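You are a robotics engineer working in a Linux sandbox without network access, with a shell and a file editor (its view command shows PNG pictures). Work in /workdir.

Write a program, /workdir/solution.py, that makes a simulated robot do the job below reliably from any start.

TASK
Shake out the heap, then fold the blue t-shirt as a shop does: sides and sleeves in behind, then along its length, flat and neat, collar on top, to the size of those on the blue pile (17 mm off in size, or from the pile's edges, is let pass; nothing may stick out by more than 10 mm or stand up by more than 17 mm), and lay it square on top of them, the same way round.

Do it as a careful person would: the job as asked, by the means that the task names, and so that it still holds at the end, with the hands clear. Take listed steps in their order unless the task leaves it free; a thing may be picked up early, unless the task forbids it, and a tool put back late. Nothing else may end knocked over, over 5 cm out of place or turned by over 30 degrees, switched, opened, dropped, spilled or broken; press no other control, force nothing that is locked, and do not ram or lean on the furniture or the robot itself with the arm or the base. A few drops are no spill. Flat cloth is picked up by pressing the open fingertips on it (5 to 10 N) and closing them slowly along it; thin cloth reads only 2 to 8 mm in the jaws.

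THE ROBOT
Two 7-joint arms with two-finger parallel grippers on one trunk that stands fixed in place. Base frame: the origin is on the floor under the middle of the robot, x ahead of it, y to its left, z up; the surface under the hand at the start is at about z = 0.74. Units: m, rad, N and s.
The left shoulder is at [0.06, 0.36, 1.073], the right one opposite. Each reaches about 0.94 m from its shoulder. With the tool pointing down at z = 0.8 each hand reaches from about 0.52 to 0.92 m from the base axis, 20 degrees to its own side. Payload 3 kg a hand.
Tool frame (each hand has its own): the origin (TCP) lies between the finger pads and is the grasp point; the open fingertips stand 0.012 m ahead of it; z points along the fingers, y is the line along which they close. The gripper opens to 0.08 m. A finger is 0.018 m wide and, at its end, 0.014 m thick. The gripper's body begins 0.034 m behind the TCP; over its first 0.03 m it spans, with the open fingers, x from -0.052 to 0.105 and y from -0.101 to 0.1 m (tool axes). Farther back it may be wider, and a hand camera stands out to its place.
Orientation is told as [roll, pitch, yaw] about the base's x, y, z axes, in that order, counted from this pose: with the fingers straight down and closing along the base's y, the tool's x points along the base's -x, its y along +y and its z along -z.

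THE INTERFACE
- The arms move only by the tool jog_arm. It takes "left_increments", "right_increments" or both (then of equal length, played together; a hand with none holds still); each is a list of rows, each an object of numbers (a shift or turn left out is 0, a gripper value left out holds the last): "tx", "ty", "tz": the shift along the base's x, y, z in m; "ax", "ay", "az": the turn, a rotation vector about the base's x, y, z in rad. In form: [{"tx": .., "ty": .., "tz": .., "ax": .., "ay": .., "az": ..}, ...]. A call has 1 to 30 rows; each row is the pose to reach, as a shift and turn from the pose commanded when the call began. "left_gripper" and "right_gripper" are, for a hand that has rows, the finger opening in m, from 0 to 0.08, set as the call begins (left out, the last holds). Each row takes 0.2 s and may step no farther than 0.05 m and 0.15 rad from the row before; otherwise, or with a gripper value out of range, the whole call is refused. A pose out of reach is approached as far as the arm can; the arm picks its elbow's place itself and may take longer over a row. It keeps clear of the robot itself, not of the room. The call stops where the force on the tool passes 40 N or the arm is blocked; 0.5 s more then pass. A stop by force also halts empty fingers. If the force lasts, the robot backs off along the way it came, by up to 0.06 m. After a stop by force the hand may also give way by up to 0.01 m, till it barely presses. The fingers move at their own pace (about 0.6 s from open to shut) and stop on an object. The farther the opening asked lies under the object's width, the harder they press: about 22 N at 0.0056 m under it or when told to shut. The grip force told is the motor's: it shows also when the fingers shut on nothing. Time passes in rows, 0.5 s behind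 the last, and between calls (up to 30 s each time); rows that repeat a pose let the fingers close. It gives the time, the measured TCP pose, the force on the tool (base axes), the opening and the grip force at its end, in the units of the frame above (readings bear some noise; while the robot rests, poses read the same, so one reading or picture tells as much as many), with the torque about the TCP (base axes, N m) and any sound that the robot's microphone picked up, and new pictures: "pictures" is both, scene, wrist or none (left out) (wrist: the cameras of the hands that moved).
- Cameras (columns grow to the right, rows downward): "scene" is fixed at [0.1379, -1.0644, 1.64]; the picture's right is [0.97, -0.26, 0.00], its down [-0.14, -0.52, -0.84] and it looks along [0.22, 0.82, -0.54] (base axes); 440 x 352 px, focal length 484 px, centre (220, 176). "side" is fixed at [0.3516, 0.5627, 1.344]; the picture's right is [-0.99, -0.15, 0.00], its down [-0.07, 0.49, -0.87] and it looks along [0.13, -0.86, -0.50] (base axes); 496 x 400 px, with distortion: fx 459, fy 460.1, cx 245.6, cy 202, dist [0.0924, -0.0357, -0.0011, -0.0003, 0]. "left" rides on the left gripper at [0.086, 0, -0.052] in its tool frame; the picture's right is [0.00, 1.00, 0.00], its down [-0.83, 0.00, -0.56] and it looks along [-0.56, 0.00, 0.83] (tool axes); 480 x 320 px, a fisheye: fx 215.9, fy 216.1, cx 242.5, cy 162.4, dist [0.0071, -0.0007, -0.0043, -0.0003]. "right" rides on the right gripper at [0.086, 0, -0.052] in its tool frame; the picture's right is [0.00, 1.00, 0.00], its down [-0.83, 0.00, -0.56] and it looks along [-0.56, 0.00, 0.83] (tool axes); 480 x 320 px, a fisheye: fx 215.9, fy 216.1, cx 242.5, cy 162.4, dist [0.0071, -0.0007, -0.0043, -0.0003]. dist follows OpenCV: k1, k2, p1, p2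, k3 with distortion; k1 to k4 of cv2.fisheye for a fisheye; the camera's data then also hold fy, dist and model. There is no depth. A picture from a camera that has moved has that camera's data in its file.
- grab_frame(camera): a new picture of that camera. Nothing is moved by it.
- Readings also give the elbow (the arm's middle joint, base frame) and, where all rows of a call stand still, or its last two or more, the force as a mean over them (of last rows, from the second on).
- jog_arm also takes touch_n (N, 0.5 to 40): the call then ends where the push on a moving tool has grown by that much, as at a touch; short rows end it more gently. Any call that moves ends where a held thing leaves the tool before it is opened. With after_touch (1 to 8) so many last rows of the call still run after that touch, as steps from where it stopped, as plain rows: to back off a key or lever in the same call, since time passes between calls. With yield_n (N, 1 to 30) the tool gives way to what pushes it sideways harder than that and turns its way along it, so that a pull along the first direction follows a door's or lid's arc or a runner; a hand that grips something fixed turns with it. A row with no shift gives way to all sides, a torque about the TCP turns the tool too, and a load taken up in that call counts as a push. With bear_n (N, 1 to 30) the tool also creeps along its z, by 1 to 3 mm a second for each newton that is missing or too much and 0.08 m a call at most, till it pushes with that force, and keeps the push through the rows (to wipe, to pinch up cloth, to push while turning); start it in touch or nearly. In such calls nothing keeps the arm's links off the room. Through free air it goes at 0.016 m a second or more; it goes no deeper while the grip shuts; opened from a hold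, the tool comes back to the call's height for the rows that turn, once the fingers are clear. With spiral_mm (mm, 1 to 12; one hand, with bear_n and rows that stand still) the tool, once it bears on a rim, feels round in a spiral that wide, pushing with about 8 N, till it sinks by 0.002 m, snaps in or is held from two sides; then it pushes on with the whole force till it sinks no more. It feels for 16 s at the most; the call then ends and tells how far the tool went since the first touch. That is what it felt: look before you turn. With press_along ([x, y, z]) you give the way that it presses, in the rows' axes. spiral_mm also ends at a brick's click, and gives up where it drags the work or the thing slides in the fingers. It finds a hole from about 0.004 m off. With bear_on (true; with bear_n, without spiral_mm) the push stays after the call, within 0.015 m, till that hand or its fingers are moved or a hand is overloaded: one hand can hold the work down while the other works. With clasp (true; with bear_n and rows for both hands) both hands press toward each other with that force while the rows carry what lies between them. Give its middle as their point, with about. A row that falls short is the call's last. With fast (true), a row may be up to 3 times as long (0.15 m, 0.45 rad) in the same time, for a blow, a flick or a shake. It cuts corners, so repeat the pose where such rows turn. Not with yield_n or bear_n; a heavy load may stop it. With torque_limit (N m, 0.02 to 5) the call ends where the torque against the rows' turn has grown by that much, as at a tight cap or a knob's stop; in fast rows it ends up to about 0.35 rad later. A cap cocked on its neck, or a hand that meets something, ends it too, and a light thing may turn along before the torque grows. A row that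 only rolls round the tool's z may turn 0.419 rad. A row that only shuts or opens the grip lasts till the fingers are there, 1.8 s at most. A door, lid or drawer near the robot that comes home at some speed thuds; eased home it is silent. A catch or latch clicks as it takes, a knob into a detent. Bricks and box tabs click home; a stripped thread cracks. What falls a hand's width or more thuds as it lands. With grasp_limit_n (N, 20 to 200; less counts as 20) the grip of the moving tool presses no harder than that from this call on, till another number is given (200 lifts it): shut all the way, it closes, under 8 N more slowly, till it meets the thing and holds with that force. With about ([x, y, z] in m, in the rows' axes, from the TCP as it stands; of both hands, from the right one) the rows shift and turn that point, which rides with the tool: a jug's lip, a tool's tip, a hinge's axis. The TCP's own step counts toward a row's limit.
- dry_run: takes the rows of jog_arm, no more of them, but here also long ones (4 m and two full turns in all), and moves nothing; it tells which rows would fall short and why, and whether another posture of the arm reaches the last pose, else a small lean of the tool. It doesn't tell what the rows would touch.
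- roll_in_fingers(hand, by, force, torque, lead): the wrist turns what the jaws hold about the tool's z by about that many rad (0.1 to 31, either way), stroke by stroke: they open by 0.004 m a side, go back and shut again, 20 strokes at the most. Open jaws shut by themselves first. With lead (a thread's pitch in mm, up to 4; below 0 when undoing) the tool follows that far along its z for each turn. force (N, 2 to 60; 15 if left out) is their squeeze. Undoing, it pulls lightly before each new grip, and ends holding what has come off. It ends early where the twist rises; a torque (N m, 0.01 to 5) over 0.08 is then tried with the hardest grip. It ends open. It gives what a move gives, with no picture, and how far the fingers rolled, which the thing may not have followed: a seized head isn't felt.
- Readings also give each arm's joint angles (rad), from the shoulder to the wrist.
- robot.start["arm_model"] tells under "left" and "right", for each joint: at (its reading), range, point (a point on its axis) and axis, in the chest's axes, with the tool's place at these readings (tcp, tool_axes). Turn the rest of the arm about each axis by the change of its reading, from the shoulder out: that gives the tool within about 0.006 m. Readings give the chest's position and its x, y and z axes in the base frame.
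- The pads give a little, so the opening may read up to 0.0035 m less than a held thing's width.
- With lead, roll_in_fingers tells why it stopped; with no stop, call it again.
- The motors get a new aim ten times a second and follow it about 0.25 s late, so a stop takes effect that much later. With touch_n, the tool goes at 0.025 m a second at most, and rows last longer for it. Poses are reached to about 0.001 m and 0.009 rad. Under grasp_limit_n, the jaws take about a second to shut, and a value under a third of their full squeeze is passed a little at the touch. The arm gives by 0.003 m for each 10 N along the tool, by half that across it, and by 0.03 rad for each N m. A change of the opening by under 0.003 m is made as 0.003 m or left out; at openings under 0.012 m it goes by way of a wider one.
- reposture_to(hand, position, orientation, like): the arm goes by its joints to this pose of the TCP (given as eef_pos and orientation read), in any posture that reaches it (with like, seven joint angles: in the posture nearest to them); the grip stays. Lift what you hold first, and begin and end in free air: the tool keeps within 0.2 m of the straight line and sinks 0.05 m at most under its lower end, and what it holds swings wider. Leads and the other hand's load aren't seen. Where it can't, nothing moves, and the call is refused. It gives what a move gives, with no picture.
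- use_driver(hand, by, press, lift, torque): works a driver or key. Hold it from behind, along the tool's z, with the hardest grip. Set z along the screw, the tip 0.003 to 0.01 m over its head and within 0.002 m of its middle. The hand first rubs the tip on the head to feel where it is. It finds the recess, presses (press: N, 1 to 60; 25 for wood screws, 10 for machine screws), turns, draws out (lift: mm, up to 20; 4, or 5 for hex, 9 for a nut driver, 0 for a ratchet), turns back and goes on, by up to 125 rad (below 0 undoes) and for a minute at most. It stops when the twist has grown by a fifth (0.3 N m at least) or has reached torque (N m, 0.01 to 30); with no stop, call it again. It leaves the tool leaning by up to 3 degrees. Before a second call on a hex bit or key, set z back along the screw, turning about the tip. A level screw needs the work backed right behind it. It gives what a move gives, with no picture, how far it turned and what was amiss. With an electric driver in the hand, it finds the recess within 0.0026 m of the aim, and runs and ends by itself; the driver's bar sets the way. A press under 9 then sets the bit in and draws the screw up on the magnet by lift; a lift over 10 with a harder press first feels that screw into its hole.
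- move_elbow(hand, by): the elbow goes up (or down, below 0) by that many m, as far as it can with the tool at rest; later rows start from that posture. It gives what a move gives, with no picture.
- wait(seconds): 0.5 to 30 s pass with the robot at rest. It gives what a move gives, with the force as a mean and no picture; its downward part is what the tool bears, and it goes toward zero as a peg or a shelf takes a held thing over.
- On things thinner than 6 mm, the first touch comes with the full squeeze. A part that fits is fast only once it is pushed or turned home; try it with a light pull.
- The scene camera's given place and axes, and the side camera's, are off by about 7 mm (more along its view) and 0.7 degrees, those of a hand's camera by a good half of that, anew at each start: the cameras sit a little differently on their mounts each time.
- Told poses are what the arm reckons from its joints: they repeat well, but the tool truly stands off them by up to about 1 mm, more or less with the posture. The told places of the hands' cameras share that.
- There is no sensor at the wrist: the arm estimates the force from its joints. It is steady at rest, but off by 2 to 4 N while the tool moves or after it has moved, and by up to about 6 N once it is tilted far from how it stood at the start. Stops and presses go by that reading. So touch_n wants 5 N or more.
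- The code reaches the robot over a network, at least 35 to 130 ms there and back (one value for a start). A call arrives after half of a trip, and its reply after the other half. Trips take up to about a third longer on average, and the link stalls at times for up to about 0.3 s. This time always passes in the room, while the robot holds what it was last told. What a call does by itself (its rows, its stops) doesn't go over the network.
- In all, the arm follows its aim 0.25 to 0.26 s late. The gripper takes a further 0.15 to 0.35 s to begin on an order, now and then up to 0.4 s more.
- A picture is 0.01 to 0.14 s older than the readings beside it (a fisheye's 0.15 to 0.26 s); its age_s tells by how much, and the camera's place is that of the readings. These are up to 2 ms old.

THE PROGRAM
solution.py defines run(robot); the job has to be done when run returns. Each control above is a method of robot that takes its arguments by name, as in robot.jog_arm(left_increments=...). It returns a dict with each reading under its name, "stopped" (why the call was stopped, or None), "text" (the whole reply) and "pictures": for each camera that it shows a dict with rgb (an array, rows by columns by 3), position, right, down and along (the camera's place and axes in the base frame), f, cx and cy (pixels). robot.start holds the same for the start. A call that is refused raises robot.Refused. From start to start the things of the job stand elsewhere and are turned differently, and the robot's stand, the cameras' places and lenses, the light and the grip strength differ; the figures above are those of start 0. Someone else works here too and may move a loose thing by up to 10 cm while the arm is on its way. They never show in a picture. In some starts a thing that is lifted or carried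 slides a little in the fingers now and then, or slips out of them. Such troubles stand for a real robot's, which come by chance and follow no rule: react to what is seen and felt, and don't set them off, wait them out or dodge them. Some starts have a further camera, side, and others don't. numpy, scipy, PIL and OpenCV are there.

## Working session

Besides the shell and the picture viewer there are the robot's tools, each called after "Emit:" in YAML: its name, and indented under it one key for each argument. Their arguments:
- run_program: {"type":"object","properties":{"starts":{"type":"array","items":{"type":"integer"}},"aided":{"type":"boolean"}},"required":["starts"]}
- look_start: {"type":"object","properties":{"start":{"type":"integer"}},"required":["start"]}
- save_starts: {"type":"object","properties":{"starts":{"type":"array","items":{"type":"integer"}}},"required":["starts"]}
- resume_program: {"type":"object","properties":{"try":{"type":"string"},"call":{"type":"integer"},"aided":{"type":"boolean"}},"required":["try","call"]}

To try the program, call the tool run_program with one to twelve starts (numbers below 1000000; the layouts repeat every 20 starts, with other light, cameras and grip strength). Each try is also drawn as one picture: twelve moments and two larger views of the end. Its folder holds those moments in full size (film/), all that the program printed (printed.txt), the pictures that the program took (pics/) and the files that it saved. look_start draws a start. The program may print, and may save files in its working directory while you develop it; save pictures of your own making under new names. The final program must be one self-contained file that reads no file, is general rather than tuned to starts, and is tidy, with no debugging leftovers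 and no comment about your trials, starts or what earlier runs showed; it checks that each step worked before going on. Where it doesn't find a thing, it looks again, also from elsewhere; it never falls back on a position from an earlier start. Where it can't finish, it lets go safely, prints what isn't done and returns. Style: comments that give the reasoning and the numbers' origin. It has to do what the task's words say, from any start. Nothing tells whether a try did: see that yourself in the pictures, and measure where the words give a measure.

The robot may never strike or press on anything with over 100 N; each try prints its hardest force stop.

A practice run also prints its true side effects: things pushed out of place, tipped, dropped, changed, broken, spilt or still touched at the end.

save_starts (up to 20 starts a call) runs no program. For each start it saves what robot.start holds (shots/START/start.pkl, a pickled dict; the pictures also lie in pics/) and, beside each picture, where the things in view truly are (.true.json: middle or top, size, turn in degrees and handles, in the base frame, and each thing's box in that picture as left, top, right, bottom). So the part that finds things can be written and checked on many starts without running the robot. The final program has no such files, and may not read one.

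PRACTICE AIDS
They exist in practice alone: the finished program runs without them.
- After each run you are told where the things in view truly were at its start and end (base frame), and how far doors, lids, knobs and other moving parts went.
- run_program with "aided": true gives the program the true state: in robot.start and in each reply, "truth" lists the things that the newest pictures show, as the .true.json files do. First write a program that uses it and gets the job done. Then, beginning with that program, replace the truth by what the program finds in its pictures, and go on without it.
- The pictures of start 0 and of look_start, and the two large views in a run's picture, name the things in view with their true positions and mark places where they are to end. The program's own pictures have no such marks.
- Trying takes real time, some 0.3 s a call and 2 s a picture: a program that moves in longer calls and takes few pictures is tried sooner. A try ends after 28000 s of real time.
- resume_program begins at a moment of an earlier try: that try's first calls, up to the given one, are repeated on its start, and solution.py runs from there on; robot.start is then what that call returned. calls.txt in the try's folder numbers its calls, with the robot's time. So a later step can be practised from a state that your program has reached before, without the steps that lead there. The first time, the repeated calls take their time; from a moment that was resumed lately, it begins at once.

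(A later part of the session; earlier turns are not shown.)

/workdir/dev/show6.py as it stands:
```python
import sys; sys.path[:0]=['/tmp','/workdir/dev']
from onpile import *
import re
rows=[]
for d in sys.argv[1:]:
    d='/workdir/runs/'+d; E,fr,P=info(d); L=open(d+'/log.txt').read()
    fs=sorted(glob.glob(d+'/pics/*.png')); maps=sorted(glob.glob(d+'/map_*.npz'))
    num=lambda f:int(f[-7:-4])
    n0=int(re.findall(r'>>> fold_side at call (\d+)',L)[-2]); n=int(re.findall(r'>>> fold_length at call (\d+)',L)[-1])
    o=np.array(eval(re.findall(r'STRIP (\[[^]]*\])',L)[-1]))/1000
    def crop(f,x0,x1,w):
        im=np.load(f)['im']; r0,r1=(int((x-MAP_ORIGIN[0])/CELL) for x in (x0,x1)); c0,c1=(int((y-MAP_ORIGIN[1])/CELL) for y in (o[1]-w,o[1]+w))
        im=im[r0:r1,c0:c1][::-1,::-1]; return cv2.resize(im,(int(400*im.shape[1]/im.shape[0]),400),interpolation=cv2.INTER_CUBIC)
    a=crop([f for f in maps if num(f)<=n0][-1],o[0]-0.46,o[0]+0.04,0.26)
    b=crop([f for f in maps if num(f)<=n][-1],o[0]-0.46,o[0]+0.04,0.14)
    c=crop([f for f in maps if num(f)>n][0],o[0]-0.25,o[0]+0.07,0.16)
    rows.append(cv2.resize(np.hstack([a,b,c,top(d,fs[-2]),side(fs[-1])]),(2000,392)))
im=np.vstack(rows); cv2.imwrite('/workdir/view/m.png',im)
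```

View /workdir/view/m.png

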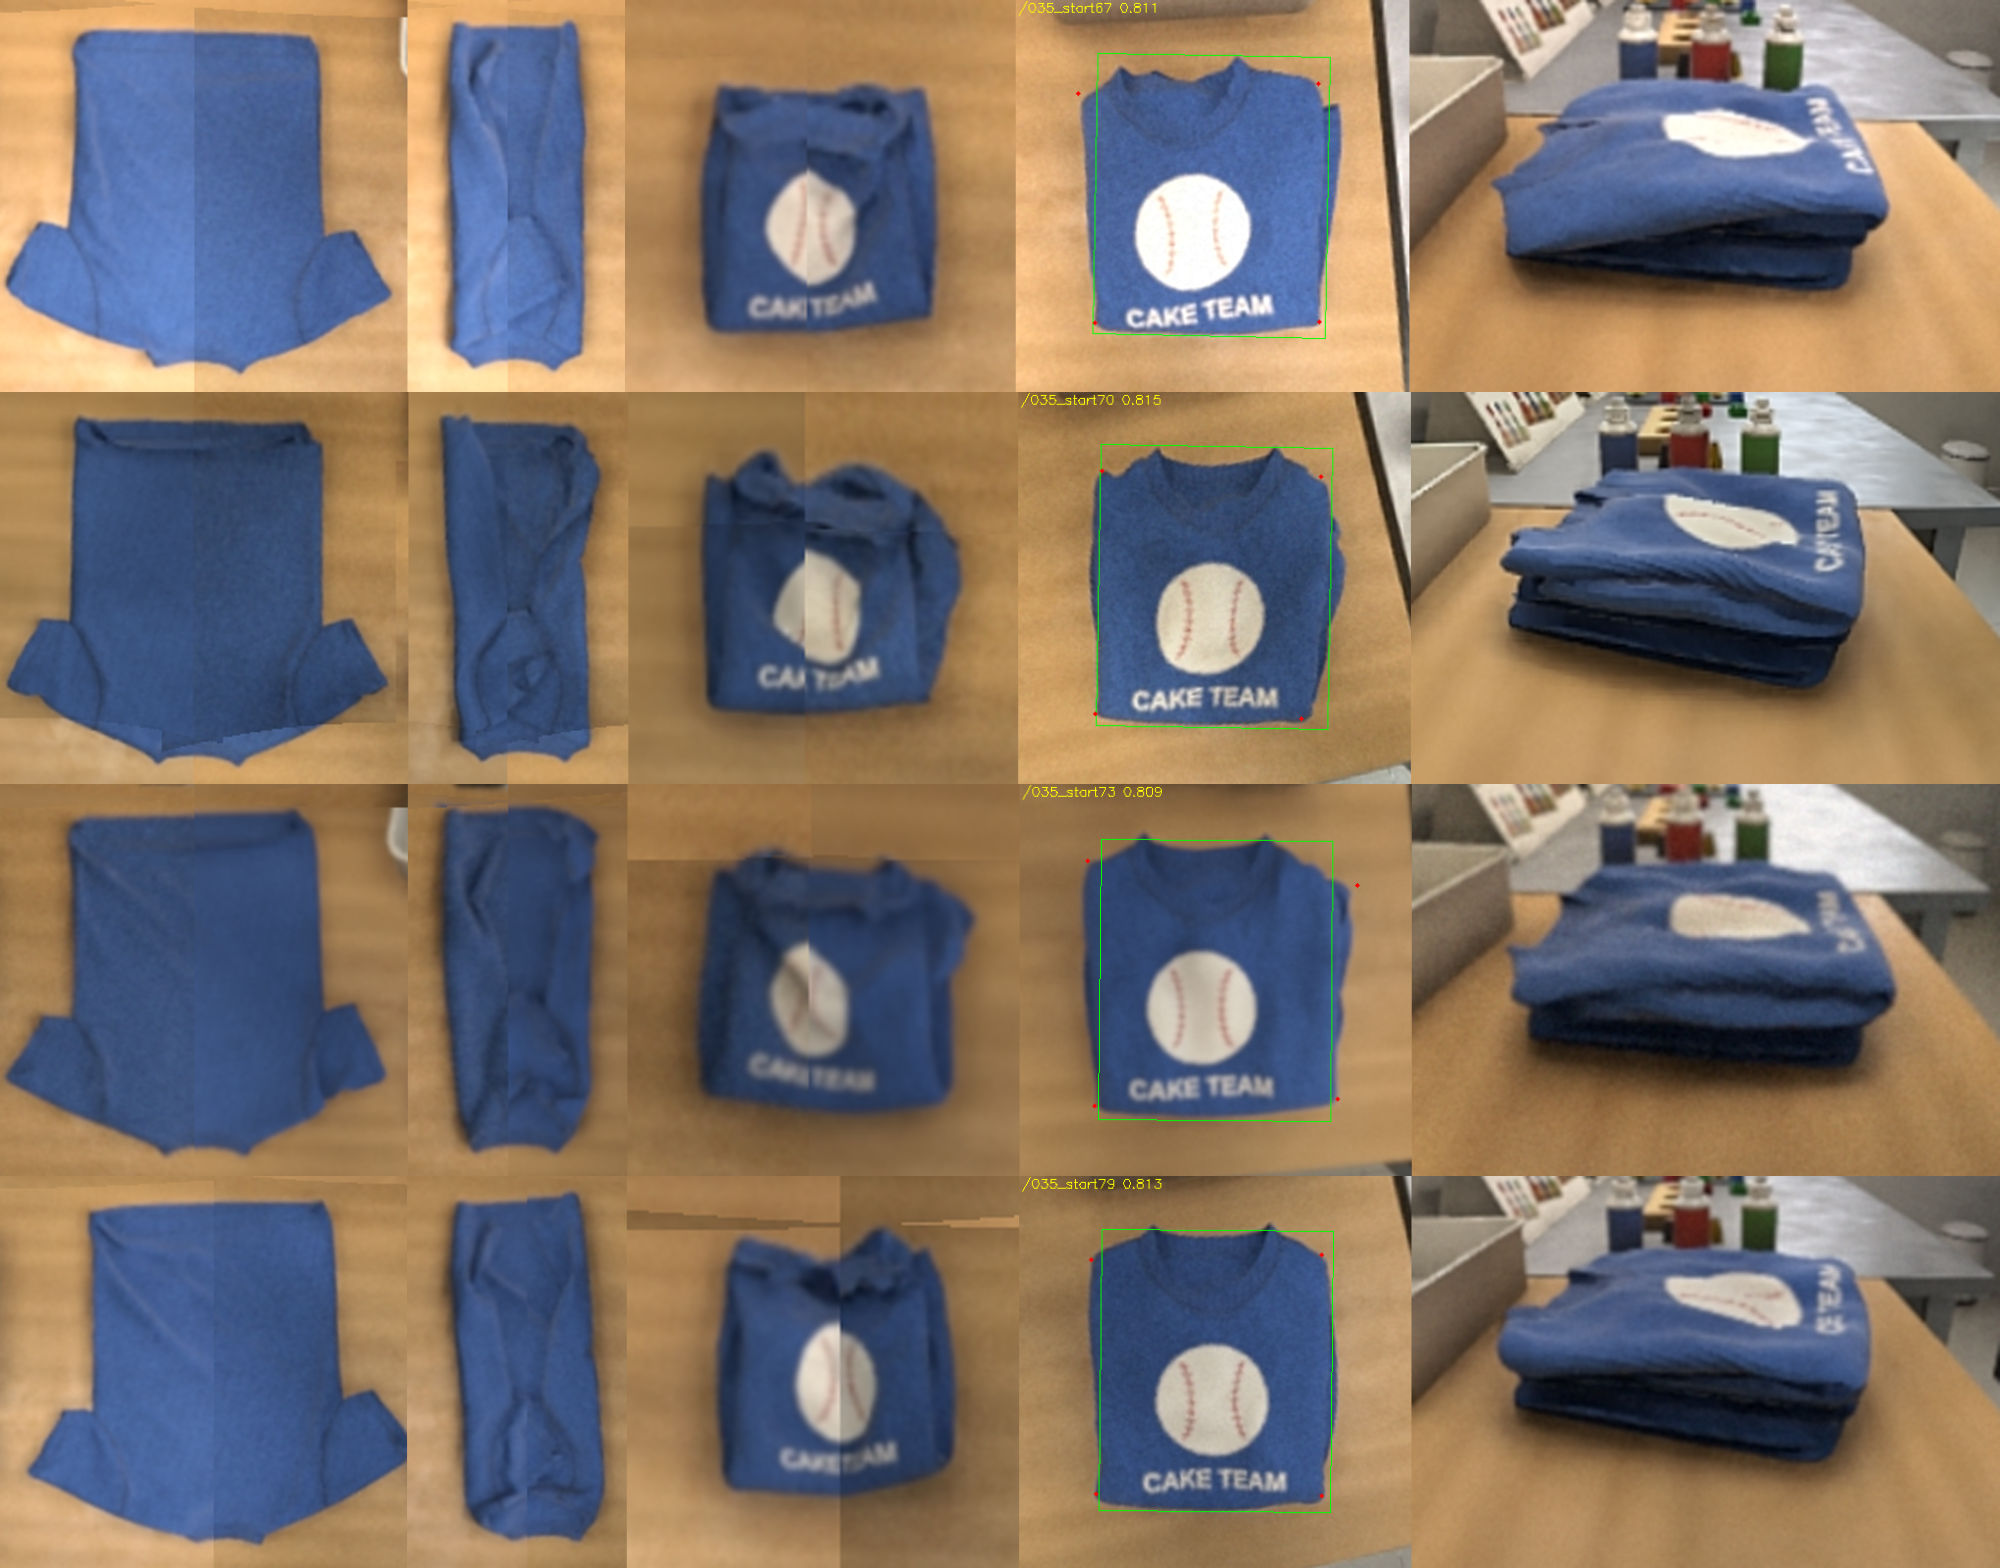

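```bash
cd /workdir; python3 dev/show6.py 035_start65 035_start68 035_start76 035_start61; cat src/d_job.py | sed -n 1,400p
```

```text
/035_start65 top 0.821 corners u,v [[82, -107], [-81, -106], [-81, 88], [82, 92]] neck [ 12. 101.] centre [  2. -12.] 0.794
/035_start68 top 0.811 corners u,v [[93, -104], [-78, -110], [-99, 85], [99, 101]] neck [  5. 106.] centre [ 6. -8.] 0.793
/035_start76 top 0.811 corners u,v [[83, -108], [-86, -106], [-100, 87], [106, 74]] neck [-1. 94.] centre [-1. -9.] 0.793
/035_start61 top 0.812 corners u,v [[85, -108], [-90, -100], [-97, 78], [98, 101]] neck [ 16. 108.] centre [ 6. -9.] 0.793

# -------------------------------------------------------------------------------------- the job

CLEAR = TABLE + 0.19    # hands pass over the heap (0.13 m) and all other things at this height
FINGERTIP = 0.012       # the fingertips stand this far ahead of the TCP, from the task
DIAGONAL = 0.455        # a cuff and the other cuff, or the far hem corner, held this far apart are not yet taut
NARROW = -0.24          # the splay that keeps the wrists apart when the fingers are 0.15 m from each other
PATIENCE = 1300         # s, time for three tries; after that a poor fold is finished rather than undone


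class Job:
    def __init__(self, robot):
        self.arms = Arms(robot)
        self.error = {hand: np.zeros(6) for hand in HANDS}     # of the cameras' mounts
        self.pile = self.table = None
        self.middle = 0.05      # y of the middle of the free stretch of table, till it has been seen
        self.twist = {}         # of each hand that shares the shirt, against the line between them
        self.missed = []        # places on the heap's rim where the jaws came up empty
        self.laid = None        # the way that the hands went when they last laid the shirt down
        self.covered = False    # whether the shirt may be lying on the pile
        self.faults = []        # what was let pass, for want of time to begin anew

    def require(self, fine, fault):
        if fine:
            return
        if self.arms.state["time"] < PATIENCE:
            raise Setback(fault)
        self.faults.append(fault)

    # -------------------------------------------------------------------------------- looking

    def picture(self, hand):
        return self.arms.call("grab_frame", camera=hand)["pictures"][hand]

    def rise(self, hands=HANDS):
        low = [hand for hand in hands if self.arms.pose(hand)[2] < CLEAR - 0.02]
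        if not low:
            return
        try:
            self.arms.dash(self.arms.level(low, CLEAR))
        except Setback:     # one arm is in the other's way, and each has room toward its own side
            self.arms.move({hand: self.arms.level([hand], CLEAR)[hand] + [0, 0.1 * SIDE[hand], 0, 0, 0, 0] for hand in low})

    @staticmethod
    def parked(hand):
        return pose_at((0.45, 0.42 * SIDE[hand]), 1.08)

    def go(self, goals, opening=0.08):
        """Takes empty hands to poses well over the table, by way of their own sides if they get in each other's way."""
        self.rise(goals)
        try:
            self.arms.dash(goals, opening=opening, rest=1)
        except Setback:
            for hand in goals:
                try:
                    self.arms.dash({hand: np.r_[self.parked(hand)[:3], self.arms.pose(hand)[3:]]})
                except Setback:
                    pass    # the other hand may have to leave first
            for hand in goals:
                self.arms.straighten_elbow(hand, always=True)
            self.arms.dash({hand: self.parked(hand) for hand in goals}, goals, opening=opening, rest=1)

    def find_pile(self):
        """Looks for the emblem on top of the pile, from one place after another."""
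        top = self.pile.top if self.pile else TABLE + 0.04      # two folded shirts, till it is measured
        places = [self.pile.emblem + [0.05, 0]] if self.pile else []
        for place in places + [(0.5, -0.33), (0.55, -0.5), (0.5, -0.1), (0.62, -0.3)]:
            self.go({"right": camera_over(place, 1.22), "left": self.parked("left")})
            picture = self.picture("right")
            emblem = View(picture, self.error["right"], top).emblem_near(place, 0.25)
            if emblem is not None:
                return np.r_[emblem, top], picture
        raise GiveUp("the blue pile was not found")

    def calibrate(self):
        """Finds how the hand cameras truly sit, from the pile's emblem as seen from several sides.

        Their given places are some 4 mm and 0.4 degrees off, which is a third of all that the fold
        may miss by. The error turns with the hand while the emblem stays, so both can be solved for.
        """
        for _ in range(3):
            emblem, picture = self.find_pile()
            pictures = [("right", picture)]
            # Offset from the emblem, height, yaw and tilt: near and far, and from opposite sides.
            for hand, offset, z, yaw, tilt in (
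                    ("right", (0.03, 0.0), 1.0, 0.0, 0.2), ("right", (0.15, -0.06), 1.1, 1.5, 0.3),
                    ("right", (0.1, -0.02), 1.0, 2.9, 0.6), ("right", (0.1, -0.02), 1.25, 2.9, 0.35),
                    ("left", (0.0, 0.28), 1.05, 0.0, 0.25), ("left", (0.0, 0.27), 1.03, -1.57, 0.9),
                    ("left", (0.05, 0.25), 1.1, -3.0, 0.4)):
                aside = pose_at((0.45, min(emblem[1] - 0.12, -0.42)), 1.08) if hand == "left" else self.parked("left")
                if pictures[-1][0] != hand:
                    self.go({OTHER[hand]: aside})
                try:
                    self.go({hand: camera_over(emblem[:2] + offset, z, yaw, tilt)})
                except Setback:
                    pass    # a picture from where the hand got to serves as well
                pictures.append((hand, self.picture(hand)))

            sights = []
            for hand, picture in pictures:
                seen_at = View(picture, np.zeros(6), emblem[2]).emblem_near(emblem[:2], 0.15)
                if seen_at is not None:
                    sights.append((HANDS.index(hand), picture, project(picture, np.r_[seen_at, emblem[2]], np.zeros(6))))

            def misfit(unknowns):
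                errors = unknowns[3:].reshape(2, 6)
                pixels = [project(picture, unknowns[:3], errors[index]) - pixel for index, picture, pixel in sights]
                # Each is weighed by its spread: 0.4 px, and 2.5 mm and 0.0045 rad about each axis.
                return np.r_[np.ravel(pixels) / 0.4, np.ravel(errors / np.repeat([0.0025, 0.0045], 3))]
            fit = least_squares(misfit, np.r_[emblem, np.zeros(12)], x_scale=0.003)
            # A worse fit than 2 px means that the pile was moved meanwhile.
            if len(sights) >= 6 and np.abs(fit.fun[:-12]).max() < 5:
                self.error = dict(zip(HANDS, fit.x[3:].reshape(2, 6)))
                return fit.x[:3]
        raise GiveUp("the hand cameras could not be checked against the pile")

    def measure_pile(self, emblem):
        """From close above, where the top shirt hides the flanks of those beneath."""
        for _ in range(3):
            self.go({"right": camera_over(emblem[:2] + [0.03, 0], 1.08, tilt=0.2), "left": self.parked("left")})
            view = View(self.picture("right"), self.error["right"], emblem[2])
            seen_at = view.emblem_near(emblem[:2], 0.15)
            if seen_at is not None and np.linalg.norm(seen_at - emblem[:2]) < 0.02:
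                self.pile = Pile(view, seen_at)
                return
            emblem = self.find_pile()[0] if seen_at is None else np.r_[seen_at, emblem[2]]
        raise Setback("the pile could not be measured")

    @property
    def width(self):
        """Of the folded shirt: midway between the top shirt's and that of the whole pile, which is 0.012 m more."""
        return self.pile.width + 0.005

    @property
    def strip_width(self):
        """With only its sides folded in; their rounded edges then flatten and spread by about 0.009 m."""
        return self.width - 0.009

    @property
    def length(self):
        """Of the folded shirt; the whole pile is 0.016 m longer than its top shirt shows."""
        return self.pile.length + 0.008

    def look(self, apart=0.3):
        """Maps the table anew with both cameras, and from more places if the shirt is not all in view.

        The cameras stand just beyond the open shirt's cuffs, so nothing there hides bare table from them.
        """
        x = min(self.table.edge + 0.24, 0.53) if self.table else 0.5
        views = []
        for tilt, spread in ((0.28, apart), (0.6, 0.22), (0.1, 0.36)):
            self.go({hand: camera_over((x, self.middle + spread * SIDE[hand]), 1.22, tilt=tilt) for hand in HANDS})
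            for hand in HANDS:
                self.arms.straighten_elbow(hand)
            pictures = {hand: self.picture(hand) for hand in HANDS}
            views += [View(pictures[hand], self.error[hand], TABLE + 0.003) for hand in HANDS]
            if len(views) == 2 and not self.covered:
                emblem = View(pictures["right"], self.error["right"], self.pile.top).emblem_near(self.pile.emblem, 0.13)
                if emblem is not None and np.linalg.norm(emblem - self.pile.emblem) > 0.005:
                    self.measure_pile(np.r_[emblem, self.pile.top])
                if self.table is None:
                    continue    # the first map has to reach the wall
            self.table = Table(views, self.pile, self.table)
            if self.table.whole:
                break
        if self.table.shirt is None and not self.covered:
            raise Setback("the shirt was not found")

    def site(self):
        """The hem's frame for folding: collar at the table's front edge, where both hands reach all of the shirt."""
        room = [0.095, 0, 0, 0.025, 0, 0, 0]    # a hand needs its half width at the hem; a cuff can be pushed in
        corners = np.c_[SHIRT, room + room[-2::-1]]
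        between = (SHIRT + np.roll(SHIRT, 1, axis=0)) / 2
        x = self.table.edge + 0.035 + COLLAR_TIP[1]
        places = [Frame((x, y), (-1, 0)) for y in sorted(np.arange(-0.2, 0.2, 0.005), key=abs)]
        return self.table.best_place(places, np.vstack([corners, np.pad(between, ((0, 0), (0, 1)))]))

    # -------------------------------------------------------------------------------- handling

    def pinch_pose(self, hand, xy, yaw, opening, beside=None):
        """A pose with both fingertips on the table at xy, as near to this yaw and to upright as room and reach allow."""
        # The line of closing matters more than the camera's side.
        choices = [(abs(np.sin(turn)) + 0.2 * abs(turn) + abs(pitch), turn, pitch)
                   for turn in np.radians(np.arange(-180, 180, 15)) for pitch in np.arange(-0.48, 0.5, 0.08)]
        for _, turn, pitch in sorted(choices):
            turned = unwound(hand, xy, yaw + turn)
            pose = pose_at(xy, TABLE + FINGERTIP, turned, pitch * heading(turned))
            if wrist_limited(hand, xy, turned) != turned or not NEAREST < wrist_distance(hand, pose) < FARTHEST:
                continue
            if self.table.has_room_for(pose, opening) and (beside is None or hands_gap(pose, beside) > 0.05):
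                return pose
        raise Setback(f"no room for the {hand} hand at the cloth")

    def approach(self, poses, opening):
        """Brings hands over these poses, and an idle one out of their way."""
        goals = {hand: np.r_[pose[:2], CLEAR, pose[3:]] for hand, pose in poses.items()}
        goals.update({hand: self.parked(hand) for hand in HANDS if hand not in poses and not self.arms.holds(hand)})
        self.go(goals, opening)

    def bear_down(self, poses, thickness, force=7):
        """Presses the fingertips on cloth of this thickness; 7 N is midway in the task's 5 to 10."""
        self.arms.move({hand: pose + [0, 0, thickness + 0.007, 0, 0, 0] for hand, pose in poses.items()})
        self.arms.follow({hand: [self.arms.pose(hand)] * 4 for hand in poses}, bear_n=force)

    def pat(self, spots, opening, thickness):
        """Presses cloth down to this thickness at one set of poses after another; pressed, it stays flat."""
        self.approach(spots[0], opening)
        # Each height comes twice, so that the arm gets there and does not drag the cloth on a cut corner.
        self.arms.move(*({hand: pose + [0, 0, thickness + lift, 0, 0, 0] for hand, pose in poses.items()}
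                         for poses in spots for lift in (0.04, 0.04, 0, 0, 0.04, 0.04)), step=0.047)

    def pinch(self, poses, opening, thickness=0.0):
        """Picks up flat cloth by closing the pressed fingertips along it."""
        arms = self.arms
        self.approach(poses, opening)
        self.bear_down(poses, thickness)
        try:
            arms.stay(poses, opening=0, bear_n=7, grasp_limit_n=60)
        except Setback:     # a fingertip has caught on the bare table; the hand has eased off since
            arms.stay(poses, opening=0, grasp_limit_n=60)
        self.check_hold(poses)

    def check_hold(self, hands):
        for hand in hands:
            if not self.arms.holds(hand):
                raise Setback(f"the {hand} hand has no cloth in it")

    def pair_poses(self, left, right):
        """Poses for two corners with the cameras turned outward, so that the shirt will hang square between the jaws."""
        if arms_gap({"left": left, "right": right}) < 0.11:     # the robot keeps its arms about 0.09 m apart
            raise Setback("the arms would have to cross")
        course = bearing(left - right) - QUARTER
        pose = self.pinch_pose("left", left, course - QUARTER, 0.035)
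        return {"left": pose, "right": self.pinch_pose("right", right, course + QUARTER, 0.035, beside=pose)}

    def pinch_pair(self, pairs):
        """Takes the first of these pairs of tips, one for each hand, that can be got at; False if there is none."""
        shirt = thick_part(self.table.shirt)
        # A tip that lies against something can still be taken farther in.
        for pair, radii in itertools.product(pairs, ((0.028, 0.028), (0.028, 0.05), (0.05, 0.028), (0.07, 0.07))):
            try:
                poses = self.pair_poses(*(just_inside(shirt, pair[hand], radius) for hand, radius in zip(HANDS, radii)))
            except Setback:
                continue
            self.pinch(poses, 0.035)
            self.note_twist()
            return True
        return False

    def shared_hold(self):
        """Where both hands are, as [x, y, z, course, span]; the left hand is on the left of the course."""
        left, right = (self.arms.pose(hand)[:3] for hand in HANDS)
        return np.r_[(left + right) / 2, wrap(bearing(left - right) - QUARTER), np.linalg.norm((left - right)[:2])]

    def note_twist(self):
        course = self.shared_hold()[3]
        self.twist = {hand: self.arms.pose(hand)[3] - course for hand in HANDS}

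    def hold_poses(self, hold, splay=0.0):
        """Both hands' poses for a shared hold; splay points their fingers away from each other, or below 0 together."""
        poses = {}
        for hand in HANDS:
            outward = SIDE[hand] * leftward(heading(hold[3]))
            xy = hold[:2] + hold[4] / 2 * outward
            poses[hand] = pose_at(xy, hold[2], wrist_limited(hand, xy, hold[3] + self.twist[hand]), splay * outward)
        return poses

    def carry(self, *holds, splay=0.0, **options):
        """Moves both hands through shared holds, in legs short enough to keep the span while they turn."""
        waypoints, last = [], self.shared_hold()
        for hold in map(np.asarray, holds):
            legs = int(np.ceil(abs(hold[3] - last[3]) / 0.25 + 1e-9))
            waypoints += [self.hold_poses(last + (hold - last) * (leg + 1) / legs, splay) for leg in range(legs)]
            last = hold
        self.arms.move(*waypoints, **options)
        self.check_hold(HANDS)

    def shake(self, hands):
        up, down = self.arms.shifted(hands, (0, 0, 0)), self.arms.shifted(hands, (0, 0, -0.08))
        self.arms.follow({hand: [down[hand], up[hand]] * 3 + [up[hand]] for hand in hands}, fast=True)
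        self.check_hold(hands)

    def stretch(self, most):
        """Draws the hands apart to this span, or till the cloth between them is just straight; gives the span."""
        self.carry(np.r_[self.shared_hold()[:4], most], step=0.01, touch_n=6)
        if self.arms.state["stopped"]:      # at 6 N the knit and the arms have given 0.026 m
            self.carry(self.shared_hold() - [0, 0, 0, 0, 0.026])
        return self.shared_hold()[4]

    def release(self, hands, onward=(0, 0), lift=0.008):
        """Opens the jaws and strokes the pinched bit flat in the direction onward, then lifts off."""
        self.arms.stay(hands, opening=0.03)
        stroke = [(0.25, lift), (0.6, lift), (1, lift)] if np.any(onward) else []
        self.arms.move(*(self.arms.shifted(hands, np.r_[np.multiply(onward, share), up])
                         for share, up in stroke + [(1, 0.012), (1, 0.03), (1, 0.07)]))

    def let_go(self):
        """Puts down whatever is held, on the free part of the table, and opens the hands."""
        holding = [hand for hand in HANDS if self.arms.holds(hand) and self.arms.pose(hand)[2] > TABLE + 0.06]
        try:
            if holding:
                idle = {hand: self.parked(hand) for hand in HANDS if hand not in holding}
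                if idle:
                    self.go(idle)
                here = np.mean([self.arms.pose(hand)[:3] for hand in holding], axis=0)
                shift = np.r_[self.table.edge + 0.22, self.middle, max(here[2], TABLE + 0.4)] - here
                self.arms.move(self.arms.shifted(holding, shift * [0, 0, 1]), self.arms.shifted(holding, shift))
                self.arms.move(self.arms.level(holding, TABLE + 0.1))
        except Setback:
            pass    # then it is let go where it is
        self.arms.stay(HANDS, opening=0.04)
        self.rise()

    # --------------------------------------------------------------------------- shaking out

    def pinch_tip(self, choices):
        """Takes the first of these (hand, tip of the shirt) that there is room for; gives that hand."""
        shirt = thick_part(self.table.shirt)
        centre = MAP_XY[shirt].mean(axis=0)
        for hand, tip in sorted(choices, key=lambda choice: sum(np.linalg.norm(choice[1] - place) < 0.04
                                                                for place in self.missed)):
            try:
                pose = self.pinch_pose(hand, just_inside(shirt, tip), bearing(centre - tip), 0.045)
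            except Setback:
                continue
            self.missed.append(tip)
            self.pinch({hand: pose}, 0.045)
            self.missed.pop()
            return hand
        raise Setback("no edge of the shirt can be reached")

    def pinch_off_pile(self):
        """Takes a shirt that lies wholly on the pile by its middle; gives the hand that has it."""
        place = self.pile.origin
        self.pinch({"right": pose_at(place, self.pile.top + FINGERTIP, unwound("right", place, 0))}, 0.045, 0.02)
        self.arms.move(self.arms.level(["right"], TABLE + 0.5))     # straight up, so as not to drag the pile
        return "right"

    def trail(self, hand):
        """Shakes the shirt from one hand and draws it down along the table like a rope, lowest point first."""
        x, side = self.table.edge + 0.2, SIDE[hand]
        start, end = (x, self.middle - 0.17 * side), (x, self.middle + 0.24 * side)
        self.go({OTHER[hand]: pose_at((0.4, -0.52 * side), 1.1)})
        here = self.arms.pose(hand)
        # No point of the shirt is farther than 0.52 m from another.
        self.arms.move({hand: pose_at(here, max(here[2], TABLE + 0.3), here[3])},
                       {hand: pose_at(start, TABLE + 0.55, -side * QUARTER)}, step=0.045, turn=0.14)
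        self.shake([hand])
        self.arms.move({hand: pose_at(end, TABLE + 0.13, -side * QUARTER, (0, -0.25 * side))}, step=0.045)
        self.check_hold([hand])

    def pinch_far_end(self, hand):
        """Takes the end of the trailed shirt that is farthest from the other hand: a hem corner or a cuff."""
        holder = self.arms.pose(OTHER[hand])
        for x in (holder[0] + 0.04, holder[0] + 0.12):
            self.go({hand: camera_over((x, self.middle + 0.18 * SIDE[hand]), 1.15)})
            shirt = shirt_in([View(self.picture(hand), self.error[hand], TABLE + 0.005)], self.pile)
            if shirt is not None:
                rim = outline(shirt)
                rim = rim[SIDE[hand] * (rim[:, 1] - holder[1]) > 0.12]
                if len(rim):
                    tip = rim[np.argmax(np.linalg.norm(rim - holder[:2], axis=1))]
                    pose = self.pinch_pose(hand, just_inside(shirt, tip), bearing(holder[:2] - tip), 0.045, holder)
                    return self.pinch({hand: pose}, 0.045)
        raise Setback("the end of the trailed shirt was not found")

    def hang(self, span):
        """Lifts the shirt in both hands and shakes it, so high that it would swing over all things if one lost it."""
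        hold = self.shared_hold()
        low = np.r_[hold[:2], max(hold[2], TABLE + 0.1), hold[3], min(hold[4], span)]
        half = np.r_[(hold[:2] + [self.table.edge + 0.14, self.middle]) / 2, TABLE + 0.27, hold[3] / 3, low[4]]
        self.carry(low, half, np.r_[self.table.edge + 0.12, self.middle, TABLE + 0.6, 0, low[4]], step=0.045)
        self.shake(HANDS)

    def laying_holds(self, end, span):
        """The last two holds of a lay and the hands' splay, as low and as near to the frame end as there is room.

        The hands may have to splay to keep their cameras over other things; past 0.3 rad the wrists would meet.
        """
        options = itertools.product(np.arange(-0.06, 0.07, 0.015), (0, -0.02, -0.04), (0.022, 0.032, 0.045, 0.065), (0, 0.15, 0.3))
        for u, v, height, splay in sorted(options, key=lambda option: np.abs(option) @ [1, 1, 1, 0.03]):
            holds = [np.r_[end.at(u, v + run), TABLE + height, bearing(end.along), span] for run in (-0.04, 0, 0.02)]
            if all(self.table.has_room_for(within_reach(hand, pose), 0.03)
                   for hold in holds for hand, pose in self.hold_poses(hold, splay).items()):
                return holds[:2], splay
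        raise Setback("no room for the hands to lay the shirt down")

    def lay(self, end, span, length):
        """Draws the hanging shirt down along a 45 degree slope, so that this length of it lies flat behind the hands.

        The hands finish at the frame end, heading along it. The last 0.04 m are level, which pulls
        out any slack, and 0.02 m more stroke the pinched tips flat.
        """
        holds, splay = self.laying_holds(end, span)
        drop = TABLE + length - holds[0][2]
        self.carry(holds[0] + np.r_[-drop * end.along, drop, 0, 0], splay=splay, rest=2)
        self.carry(*holds, splay=splay, step=0.03)
        self.release(HANDS, 0.02 * end.along, lift=0.004)
        self.laid = end.along
```

```bash
cd /workdir; cat src/d_job.py | sed -n 400,770p
```

```text
    def shake_out(self, corners=()):
        """From any tangle to the shirt laid out double along its diagonal.

        The lowest point of a hanging shirt is a hem corner or a cuff, and hung from that, the
        lowest is the cuff or corner opposite. Where corners are known, as (hand, tip), it begins
        with one; each side of the shirt then stays with its hand from here to the folding site.
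        """
        shirt = self.table.shirt
        hand = self.pinch_off_pile() if shirt is None else self.pinch_tip([*corners, *rim_tips(shirt)])
        for turn in range(1 if corners else 0, 5):
            self.trail(hand)
            self.covered = False
            hand = OTHER[hand]
            self.pinch_far_end(hand)
            self.note_twist()
            if turn > 0:
                self.hang(0.33)
                span = self.stretch(DIAGONAL)
                if span > 0.4 or turn == 4:     # no nearer pair of corners spans that much
                    break
            self.arms.stay([OTHER[hand]], opening=0.06)
            self.arms.move(self.arms.shifted([OTHER[hand]], (0, -0.05 * SIDE[hand], 0.05)))
        self.shake(HANDS)
        # Either end may be the cuff; the other cuff then lies 0.31 m behind the line, off its middle.
        shape = [(side * u, v, room) for side in (1, -1)
                 for u, v, room in ((0.25, 0, 0.06), (0.11, -0.31, 0.07), (0.2, -0.15, 0))]
        places = [Frame((self.table.edge + x, self.middle + y), heading(course))
                  for course in (0, 0.2, -0.2, 0.4, -0.4, 0.55, -0.55) for x in (0.36, 0.38, 0.4, 0.34)
                  for y in np.arange(-0.08, 0.08, 0.01)]
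        self.lay(self.table.best_place(places, shape), span, 0.31)

    def lay_by_cuffs(self, pairs):
        """Hangs the shirt by its cuffs, which opens it, and lays it down with the hem toward the robot."""
        if not self.pinch_pair(pairs):
            return False
        self.hang(0.40)
        span = self.stretch(DIAGONAL)
        # It hangs only as far as the cuffs are from the hem; a lesser span means that it is held otherwise.
        self.lay(Frame((min(self.table.edge + 0.43, 0.72), self.middle), (1, 0)), span, 0.34 if span > 0.4 else 0.38)
        return True

    def turn_over(self, corners):
        """Hangs a shirt that lies face up by its hem corners and lays it face down on the folding site.

        As it is lifted, its sleeves droop toward its back. So they end on top if they curl, where
        they can be swept open; without the turn they would end underneath, out of reach.
        """
        if not self.pinch_pair([corners]):
            return False
        self.hang(0.29)
        span = self.stretch(0.302)      # the hem's width, less what lies beyond the fingers
        self.lay(Frame(self.site().origin - [0.015, 0], (1, 0)), span, 0.41)
        return True

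    @staticmethod
    def hand_for(frame, side):
        return "left" if side * frame.across[1] > 0 else "right"

    def open_sleeve(self, frame, side):
        """Sweeps outward just over a sleeve, which unrolls its end if that has curled over onto it."""
        hand, start = self.hand_for(frame, side), frame.at(side * 0.12, 0.325)
        course = unit(side * frame.across - 0.45 * frame.along)     # square to the line that a sleeve curls along
        for length in (0.11, 0.09, 0.07):
            try:    # the room is checked 0.015 m farther out, for the cloth that the fingers push along
                pose = self.pinch_pose(hand, start + (length + 0.015) * course, bearing(-course), 0.025)
            except Setback:
                continue
            begin, end = (np.r_[start + run * course, pose[2] + 0.008, pose[3:]] for run in (0, length))
            self.approach({hand: begin}, 0.025)
            self.arms.move({hand: begin})
            self.arms.move({hand: end}, {hand: end + [0, 0, 0.04, 0, 0, 0]}, step=0.015)
            return

    def flat_frame(self, frame):
        """The frame of the open shirt, if its body lies flat on the folding site."""
        frame, misfit = settle(self.table.shirt, frame, firm_edges({}))
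        site = self.site()
        on_site = np.linalg.norm(frame.at(0, 0.2) - site.at(0, 0.2)) < 0.05 and frame.along @ site.along > 0.97
        flat = np.percentile(np.abs(misfit), 90) < 0.008 and np.abs(misfit).max() < 0.02
        hem_open = all(frame.local(hem_corner(self.table.shirt, frame, side))[1] < 0.02 for side in (1, -1))
        return frame if on_site and flat and hem_open else None

    def make_ready(self, frame):
        """Opens the sleeves of a shirt that lies face down; gives its frame if it can then be folded as it lies."""
        # A tip that stays turned in by up to 0.03 m is no thicker than the pinch leaves it anyway.
        for sweeps_left, turned_in in ((2, 0.012), (1, 0.028), (0, 0.028)):
            frame = self.flat_frame(frame)
            if frame is None:
                break
            curled = [side for side in (1, -1)
                      if abs(frame.local(cuff_tip(self.table.shirt, frame, side))[0]) < CUFF_TIP[0] - turned_in]
            if not curled:
                return frame
            if sweeps_left:
                for side in curled:
                    self.open_sleeve(frame, side)
                self.look()
        return None

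    def spread_out(self):
        """Works on the shirt till it lies open and face down on the folding site; gives its frame there.

        It goes from a heap to doubled, to open and face up, to face down; after each step it is
        looked at, and the next is chosen from how it lies.
        """
        lays_left, setbacks = 0, 0
        for _ in range(24):
            try:
                self.look()
                self.middle = self.site().origin[1]
                shirt, corners, pairs = self.table.shirt, [], []
                hem = None if shirt is None else find_hem(shirt)
                face_up = hem and shows_front(shirt, self.table.white, hem)
                if hem:
                    frame = None if face_up else self.make_ready(hem)
                    if frame:
                        return frame
                    corners = [sided_tips(self.table.shirt, hem, face_up, tip_of) for tip_of in (hem_corner, cuff_tip)]
                    pairs = corners[1:]
                elif lays_left and shirt is not None and area(shirt) > 0.05:    # a heap covers 0.03 m^2
                    pairs = loose_pairs(shirt, self.laid)
                if setbacks < 2 and (face_up and self.turn_over(corners[0]) or lays_left and self.lay_by_cuffs(pairs)):
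                    lays_left = max(lays_left - 1, 0)
                else:
                    self.shake_out([choice for tips in corners for choice in sorted(
                        tips.items(), key=lambda choice: np.linalg.norm(from_shoulder(*choice)))])
                    lays_left = 4
                setbacks = 0
            except Setback:
                setbacks += 1
                self.let_go()
        raise GiveUp("the shirt could not be spread out")

    # ------------------------------------------------------------------------------- folding

    def track(self, frame, folds):
        """Looks again, and gives the frame of the partly folded shirt as it lies now."""
        self.look()
        frame, misfit = settle(self.table.shirt, frame, firm_edges(folds))
        if np.median(np.abs(misfit)) > 0.008:
            raise Setback("the shirt no longer lies as it was folded")
        return frame

    def arc(self, ends):
        """Takes pinched cloth over to the poses ends, on half an ellipse: low, so that the rest stays lying."""
        angles = np.linspace(0, np.pi, 17)[1:]
        paths = {}
        for hand, end in ends.items():
            start = self.arms.pose(hand)
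            rise = 0.3 * np.linalg.norm((end - start)[:2])
            paths[hand] = [start + (end - start) * (1 - np.cos(angle)) / 2 + [0, 0, rise * np.sin(angle), 0, 0, 0]
                           for angle in angles]
        self.arms.follow(paths)
        self.check_hold(ends)

    def square_pinch(self, frame, side, place):
        """A pose at place that closes square to the side folds, within 37 degrees; None if there is no room for one.

        A ridge that is pinched up across the fold would be too stiff to turn over.
        """
        yaw = bearing(-frame.along)
        with suppress(Setback):
            pose = self.pinch_pose(self.hand_for(frame, side), place, yaw, 0.03)
            return pose if abs(np.sin(pose[3] - yaw)) < 0.6 else None

    def push_in(self, frame, side):
        """Slides a sleeve inward under the fingertips if a hand has no room at its cuff; False if it has."""
        shirt, hand, inward = self.table.shirt, self.hand_for(frame, side), -side * frame.across
        tip = cuff_tip(shirt, frame, side)
        for way in np.arange(0, 0.065, 0.008):
            if self.square_pinch(frame, side, just_inside(shirt, tip) + way * inward) is not None:
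                break
        if way == 0:
            return False
        pose = self.pinch_pose(hand, just_inside(shirt, tip, 0.08), bearing(-inward), 0.025)
        self.approach({hand: pose}, 0.025)
        self.bear_down({hand: pose}, 0, force=5)
        self.arms.move(self.arms.shifted([hand], np.r_[(way + 0.008) * inward, 0]), step=0.015, rest=1, bear_n=5)
        self.arms.move(self.arms.shifted([hand], (0, 0, 0.07)))
        return True

    def fold_over(self, frame, tip, home, line, height):
        """Takes a tip of the cloth, which lay at home (u, v) when flat, to its mirror image in the line at u = line.

        It is also pulled 0.012 m toward the collar, which keeps the side seam taut and so the fold straight.
        """
        side = np.sign(home[0])
        hand = self.hand_for(frame, side)
        for radius in np.arange(0.028, 0.125, 0.012):   # farther in, if there is no room at the tip
            pose = self.square_pinch(frame, side, just_inside(self.table.shirt, tip, radius))
            if pose is not None:
                break
        else:
            raise Setback("no room for a hand at the shirt's side")
        self.pinch({hand: pose}, 0.03)
        u, v = frame.local(frame.at(*home) + pose[:2] - tip)
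        self.arc({hand: pose_at(frame.at(2 * side * line - u, v + 0.012), TABLE + height, pose[3])})
        self.release([hand], -0.015 * side * frame.across)

    def smooth_tip(self, hand, back, thickness):
        """The pinch has left a tip crumpled, this far back from the hand; shut jaws pressed on it and opened spread it."""
        pose = self.arms.pose(hand)
        self.arms.stay([hand], opening=0)
        self.bear_down({hand: pose_at(pose[:2] + back, TABLE + FINGERTIP, pose[3])}, thickness, force=5)
        self.arms.follow({hand: [self.arms.pose(hand)] * 4}, opening=0.04, bear_n=5)
        self.arms.move(self.arms.shifted([hand], (0, 0, 0.07)))

    def fold_hem(self, frame, side, line, folds):
        corner = hem_corner(self.table.shirt, frame, side)
        self.fold_over(frame, corner, frame.local(corner), line, 0.028)
        return self.track(frame, folds)

    def fold_side(self, frame, side, folds):
        """Folds in one side, by its hem corner and then by its sleeve; gives the shirt's frame after that.

        The pinch takes up cloth, which brings the fold 0.014 m inside the line that the hand is
        mirrored in, and 0.02 m at the hem. That is left a little narrower, to hide under the collar half.
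        """
        goal, height = self.strip_width / 2, 0.033
        if folds:   # the second fold makes up for what the first has missed by, and ends on top of its sleeve
            goal -= np.clip(np.median(folds[-side][COLLAR_HALF]) - goal, -0.01, 0.01)
            height += 0.006
        folds[side] = None
        hem_line = min(goal, self.strip_width / 2) + 0.013      # a narrower flap may not turn over

        def cuff_reach():
            return abs(frame.local(cuff_tip(self.table.shirt, frame, side))[0])
        reach = cuff_reach()
        frame = self.fold_hem(frame, side, hem_line, folds)
        # A sleeve may lie askew or slack, so only a tip that stays turned in counts as shorter. Its
        # end is drawn toward the collar less than the hem corner, which it would otherwise drag along.
        cuff = side * min(max(reach, cuff_reach()), CUFF_TIP[0] + 0.005), CUFF_TIP[1] - 0.016
        if self.push_in(frame, side):
            frame = self.track(frame, folds)
        self.fold_over(frame, cuff_tip(self.table.shirt, frame, side), cuff, goal + 0.014, height)
        self.smooth_tip(self.hand_for(frame, side), 0.01 * side * frame.across, height - 0.028)
        frame = self.track(frame, folds)
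        if flank(self.table.shirt, frame, side, STATIONS[:2]).max() > goal + 0.03:      # the hem corner has sprung back
            frame = self.fold_hem(frame, side, hem_line - 0.008, folds)
        folds[side] = flank(self.table.shirt, frame, side, STATIONS)
        return frame

    def fold_sides(self, frame):
        """Folds both sides onto the back; gives the frame of the strip's middle line, and its width."""
        folds = {}
        for side in (1, -1):
            frame = self.fold_side(frame, side, folds)
        axis, flanks = strip_axis(self.table.shirt, frame)
        widths = flanks.sum(axis=0)[COLLAR_HALF]
        self.require(np.abs(widths - self.strip_width).max() < 0.015, "the shirt is not folded to the pile's width")
        self.require(flanks.max() < np.median(widths) / 2 + 0.012, "a side of the shirt is not folded straight")
        return axis, np.median(widths)

    def poses_across(self, middle, course, width):
        """Both hands' poses on the table near the two sides of the folded shirt, the jaws closing along its length."""
        self.twist = {hand: -SIDE[hand] * QUARTER for hand in HANDS}
        span = max(width - 0.032, 0.15)     # any nearer, and the wrists would meet
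        return self.hold_poses(np.r_[middle, TABLE + FINGERTIP, course, span], -0.1)

    def fold_length(self, frame, width):
        """Creases the strip's sides, takes it by the shoulders and lays its collar half over the hem half."""
        course = bearing(-frame.along)
        self.pat([self.poses_across(frame.at(0, v), course, width) for v in (0.09, 0.24)], 0.06, 0.006)
        self.pinch(self.poses_across(frame.at(0, SHOULDER_TOP[1]), course, width), 0.04, 0.005)
        span = self.shared_hold()[4]
        # Measured on the cloth: the fold comes 0.019 m nearer the hem than the line that the hands are
        # mirrored in and takes up 0.014 m; on the side that was folded in first it comes nearer still.
        line = COLLAR_TIP[1] - self.length + 0.005
        end = np.r_[frame.at(0, 2 * line - SHOULDER_TOP[1]), TABLE + 0.04, course - 0.09, span]
        self.arc(self.hold_poses(end, NARROW))
        self.release(HANDS, -0.02 * frame.along)

    # ------------------------------------------------------------------------------ stacking

    def inspect_packet(self, frame):
        """Checks the folded shirt; gives the frame at the middle of its fold, pointing to the collar, and its width."""
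        self.look(apart=0.16)       # from more nearly above, as the packet is thick
        rim = outline(self.table.shirt)
        u, v = frame.local(rim)
        edge = (np.abs(u) < 0.065) & (v > 0.12)
        if not edge.any() or v.max() > 0.26:
            raise Setback("the shirt is not folded along its length")
        slope, offset = np.polyfit(u[edge], v[edge], 1)
        fold = Frame(frame.at(0, offset), slope * frame.across - frame.along)
        left, right = (flank(self.table.shirt, fold, side, (0.03, 0.05, 0.07)).mean() for side in (1, -1))
        fold = Frame(fold.at((left - right) / 2, 0), fold.along)

        if area(self.table.white & self.table.shirt) < 0.002:   # a third of the emblem
            raise Setback("the folded shirt does not show its front")
        # The collar lies rumpled till the shirt has hung once more, so the length is taken from where the fold is.
        self.require(abs(COLLAR_TIP[1] - 0.014 - offset - self.length) < 0.012, "the shirt is not folded to the pile's length")
        # Hung by a skewed fold, the two halves would swing apart by twice its angle.
        self.require(abs(slope) < 0.1, "the fold across the shirt is askew")
        self.require(np.ptp(fold.local(rim)[0]) < self.width + 0.02, "something sticks out of the folded shirt")
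        return fold, left + right

    def emblem_on_pile(self, height):
        """A view by the right hand's camera at this height over the pile, and the emblem in it or None."""
        view = View(self.picture("right"), self.error["right"], self.pile.top + height)
        return view, view.emblem_near(self.pile.emblem, 0.13)

    def stack(self, fold, width):
        """Lifts the packet by its fold, so that both halves hang straight, and lays it on the pile collar first."""
        self.measure_pile(np.r_[self.pile.emblem, self.pile.top])
        self.pinch(self.poses_across(fold.at(0, 0.017), bearing(fold.along), width), 0.04, 0.007)
        start = self.shared_hold()
        self.carry(*(start + np.r_[0.17 * (1 - np.cos(angle)) * fold.along, 0.3 * np.sin(angle), 0, 0]
                     for angle in np.linspace(0, QUARTER, 8)[1:]), splay=NARROW, step=0.03)

        def hold(v, height):    # the pile's ridges stand 0.006 m over its emblem
            return np.r_[self.pile.at(0, v), self.pile.top + 0.006 + height, bearing(self.pile.along), start[4]]
        self.covered, self.laid = True, None
        self.carry(hold(0.1, 0.27), hold(0.112, 0.222), splay=NARROW, step=0.02, rest=4)
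        emblem = self.emblem_on_pile(0)[1]
        if emblem is not None and np.linalg.norm(emblem - self.pile.emblem) > 0.012:
            self.covered = False
            raise Setback("the pile has been moved")
        # The collar, 0.21 m under the hands, lands in its place, and a 45 degree slope from there
        # leaves no slack. Once patted flat, the fold lies 0.028 m behind the fingers.
        self.carry(hold(0.028 - self.length / 2, 0.03), splay=NARROW, step=0.02)
        self.release(HANDS)
        # Two pats side by side put the fingertips 0.047 m apart across the shirt; pressed, it is 0.017 m thick.
        yaw = unwound("right", self.pile.origin, bearing(self.pile.along))
        self.pat([{"right": pose_at(self.pile.at(u * (-1) ** row, v), self.pile.top + FINGERTIP, yaw)}
                  for row, v in enumerate(np.arange(-0.09, 0.08, 0.04)) for u in (-0.023, 0.023)], 0.08, 0.017)

    def inspect_stack(self):
        """Checks from above that the shirt lies on the pile like the one under it."""
        pile = self.pile
        self.go({"right": camera_over(pile.origin, 1.12, tilt=0.2), "left": self.parked("left")})
        view, emblem = self.emblem_on_pile(0.02)
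        self.require(emblem is not None and np.linalg.norm(emblem - pile.emblem) < 0.035,
                     "the shirt does not lie on the pile with its front in place")
        cloth = blobs(view.cloth & (np.linalg.norm(MAP_XY - pile.origin, axis=-1) < 0.22), 0)
        u, v = pile.local(outline(cloth[0])) if cloth else (np.inf, np.inf)
        self.require(max(np.max(np.abs(u)) - self.width / 2, np.max(np.abs(v)) - self.length / 2) < 0.018,
                     "the shirt stands out over the pile's edge")

    def do(self):
        """Any step that goes wrong leaves the shirt on the table, and the job begins anew from there."""
        self.measure_pile(self.calibrate())
        for _ in range(5):
            try:
                frame, width = self.fold_sides(self.spread_out())
                self.fold_length(frame, width)
                self.stack(*self.inspect_packet(frame))
                return self.inspect_stack()
            except Setback as setback:
                print(f"Beginning anew: {setback}.")
                self.faults.clear()
                self.let_go()
        raise GiveUp("no fold came out right")


def run(robot):
    job = Job(robot)
    try:
        job.do()
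        print("Not fully done: " + "; ".join(job.faults) + "." if job.faults else "The shirt lies folded on the pile.")
    except (Setback, GiveUp) as reason:
        print(f"Not done: the shirt is not folded on the pile, because {reason}.")
        with suppress(Setback):
            job.let_go()
    with suppress(Setback):
        job.go({hand: job.parked(hand) for hand in HANDS})
```

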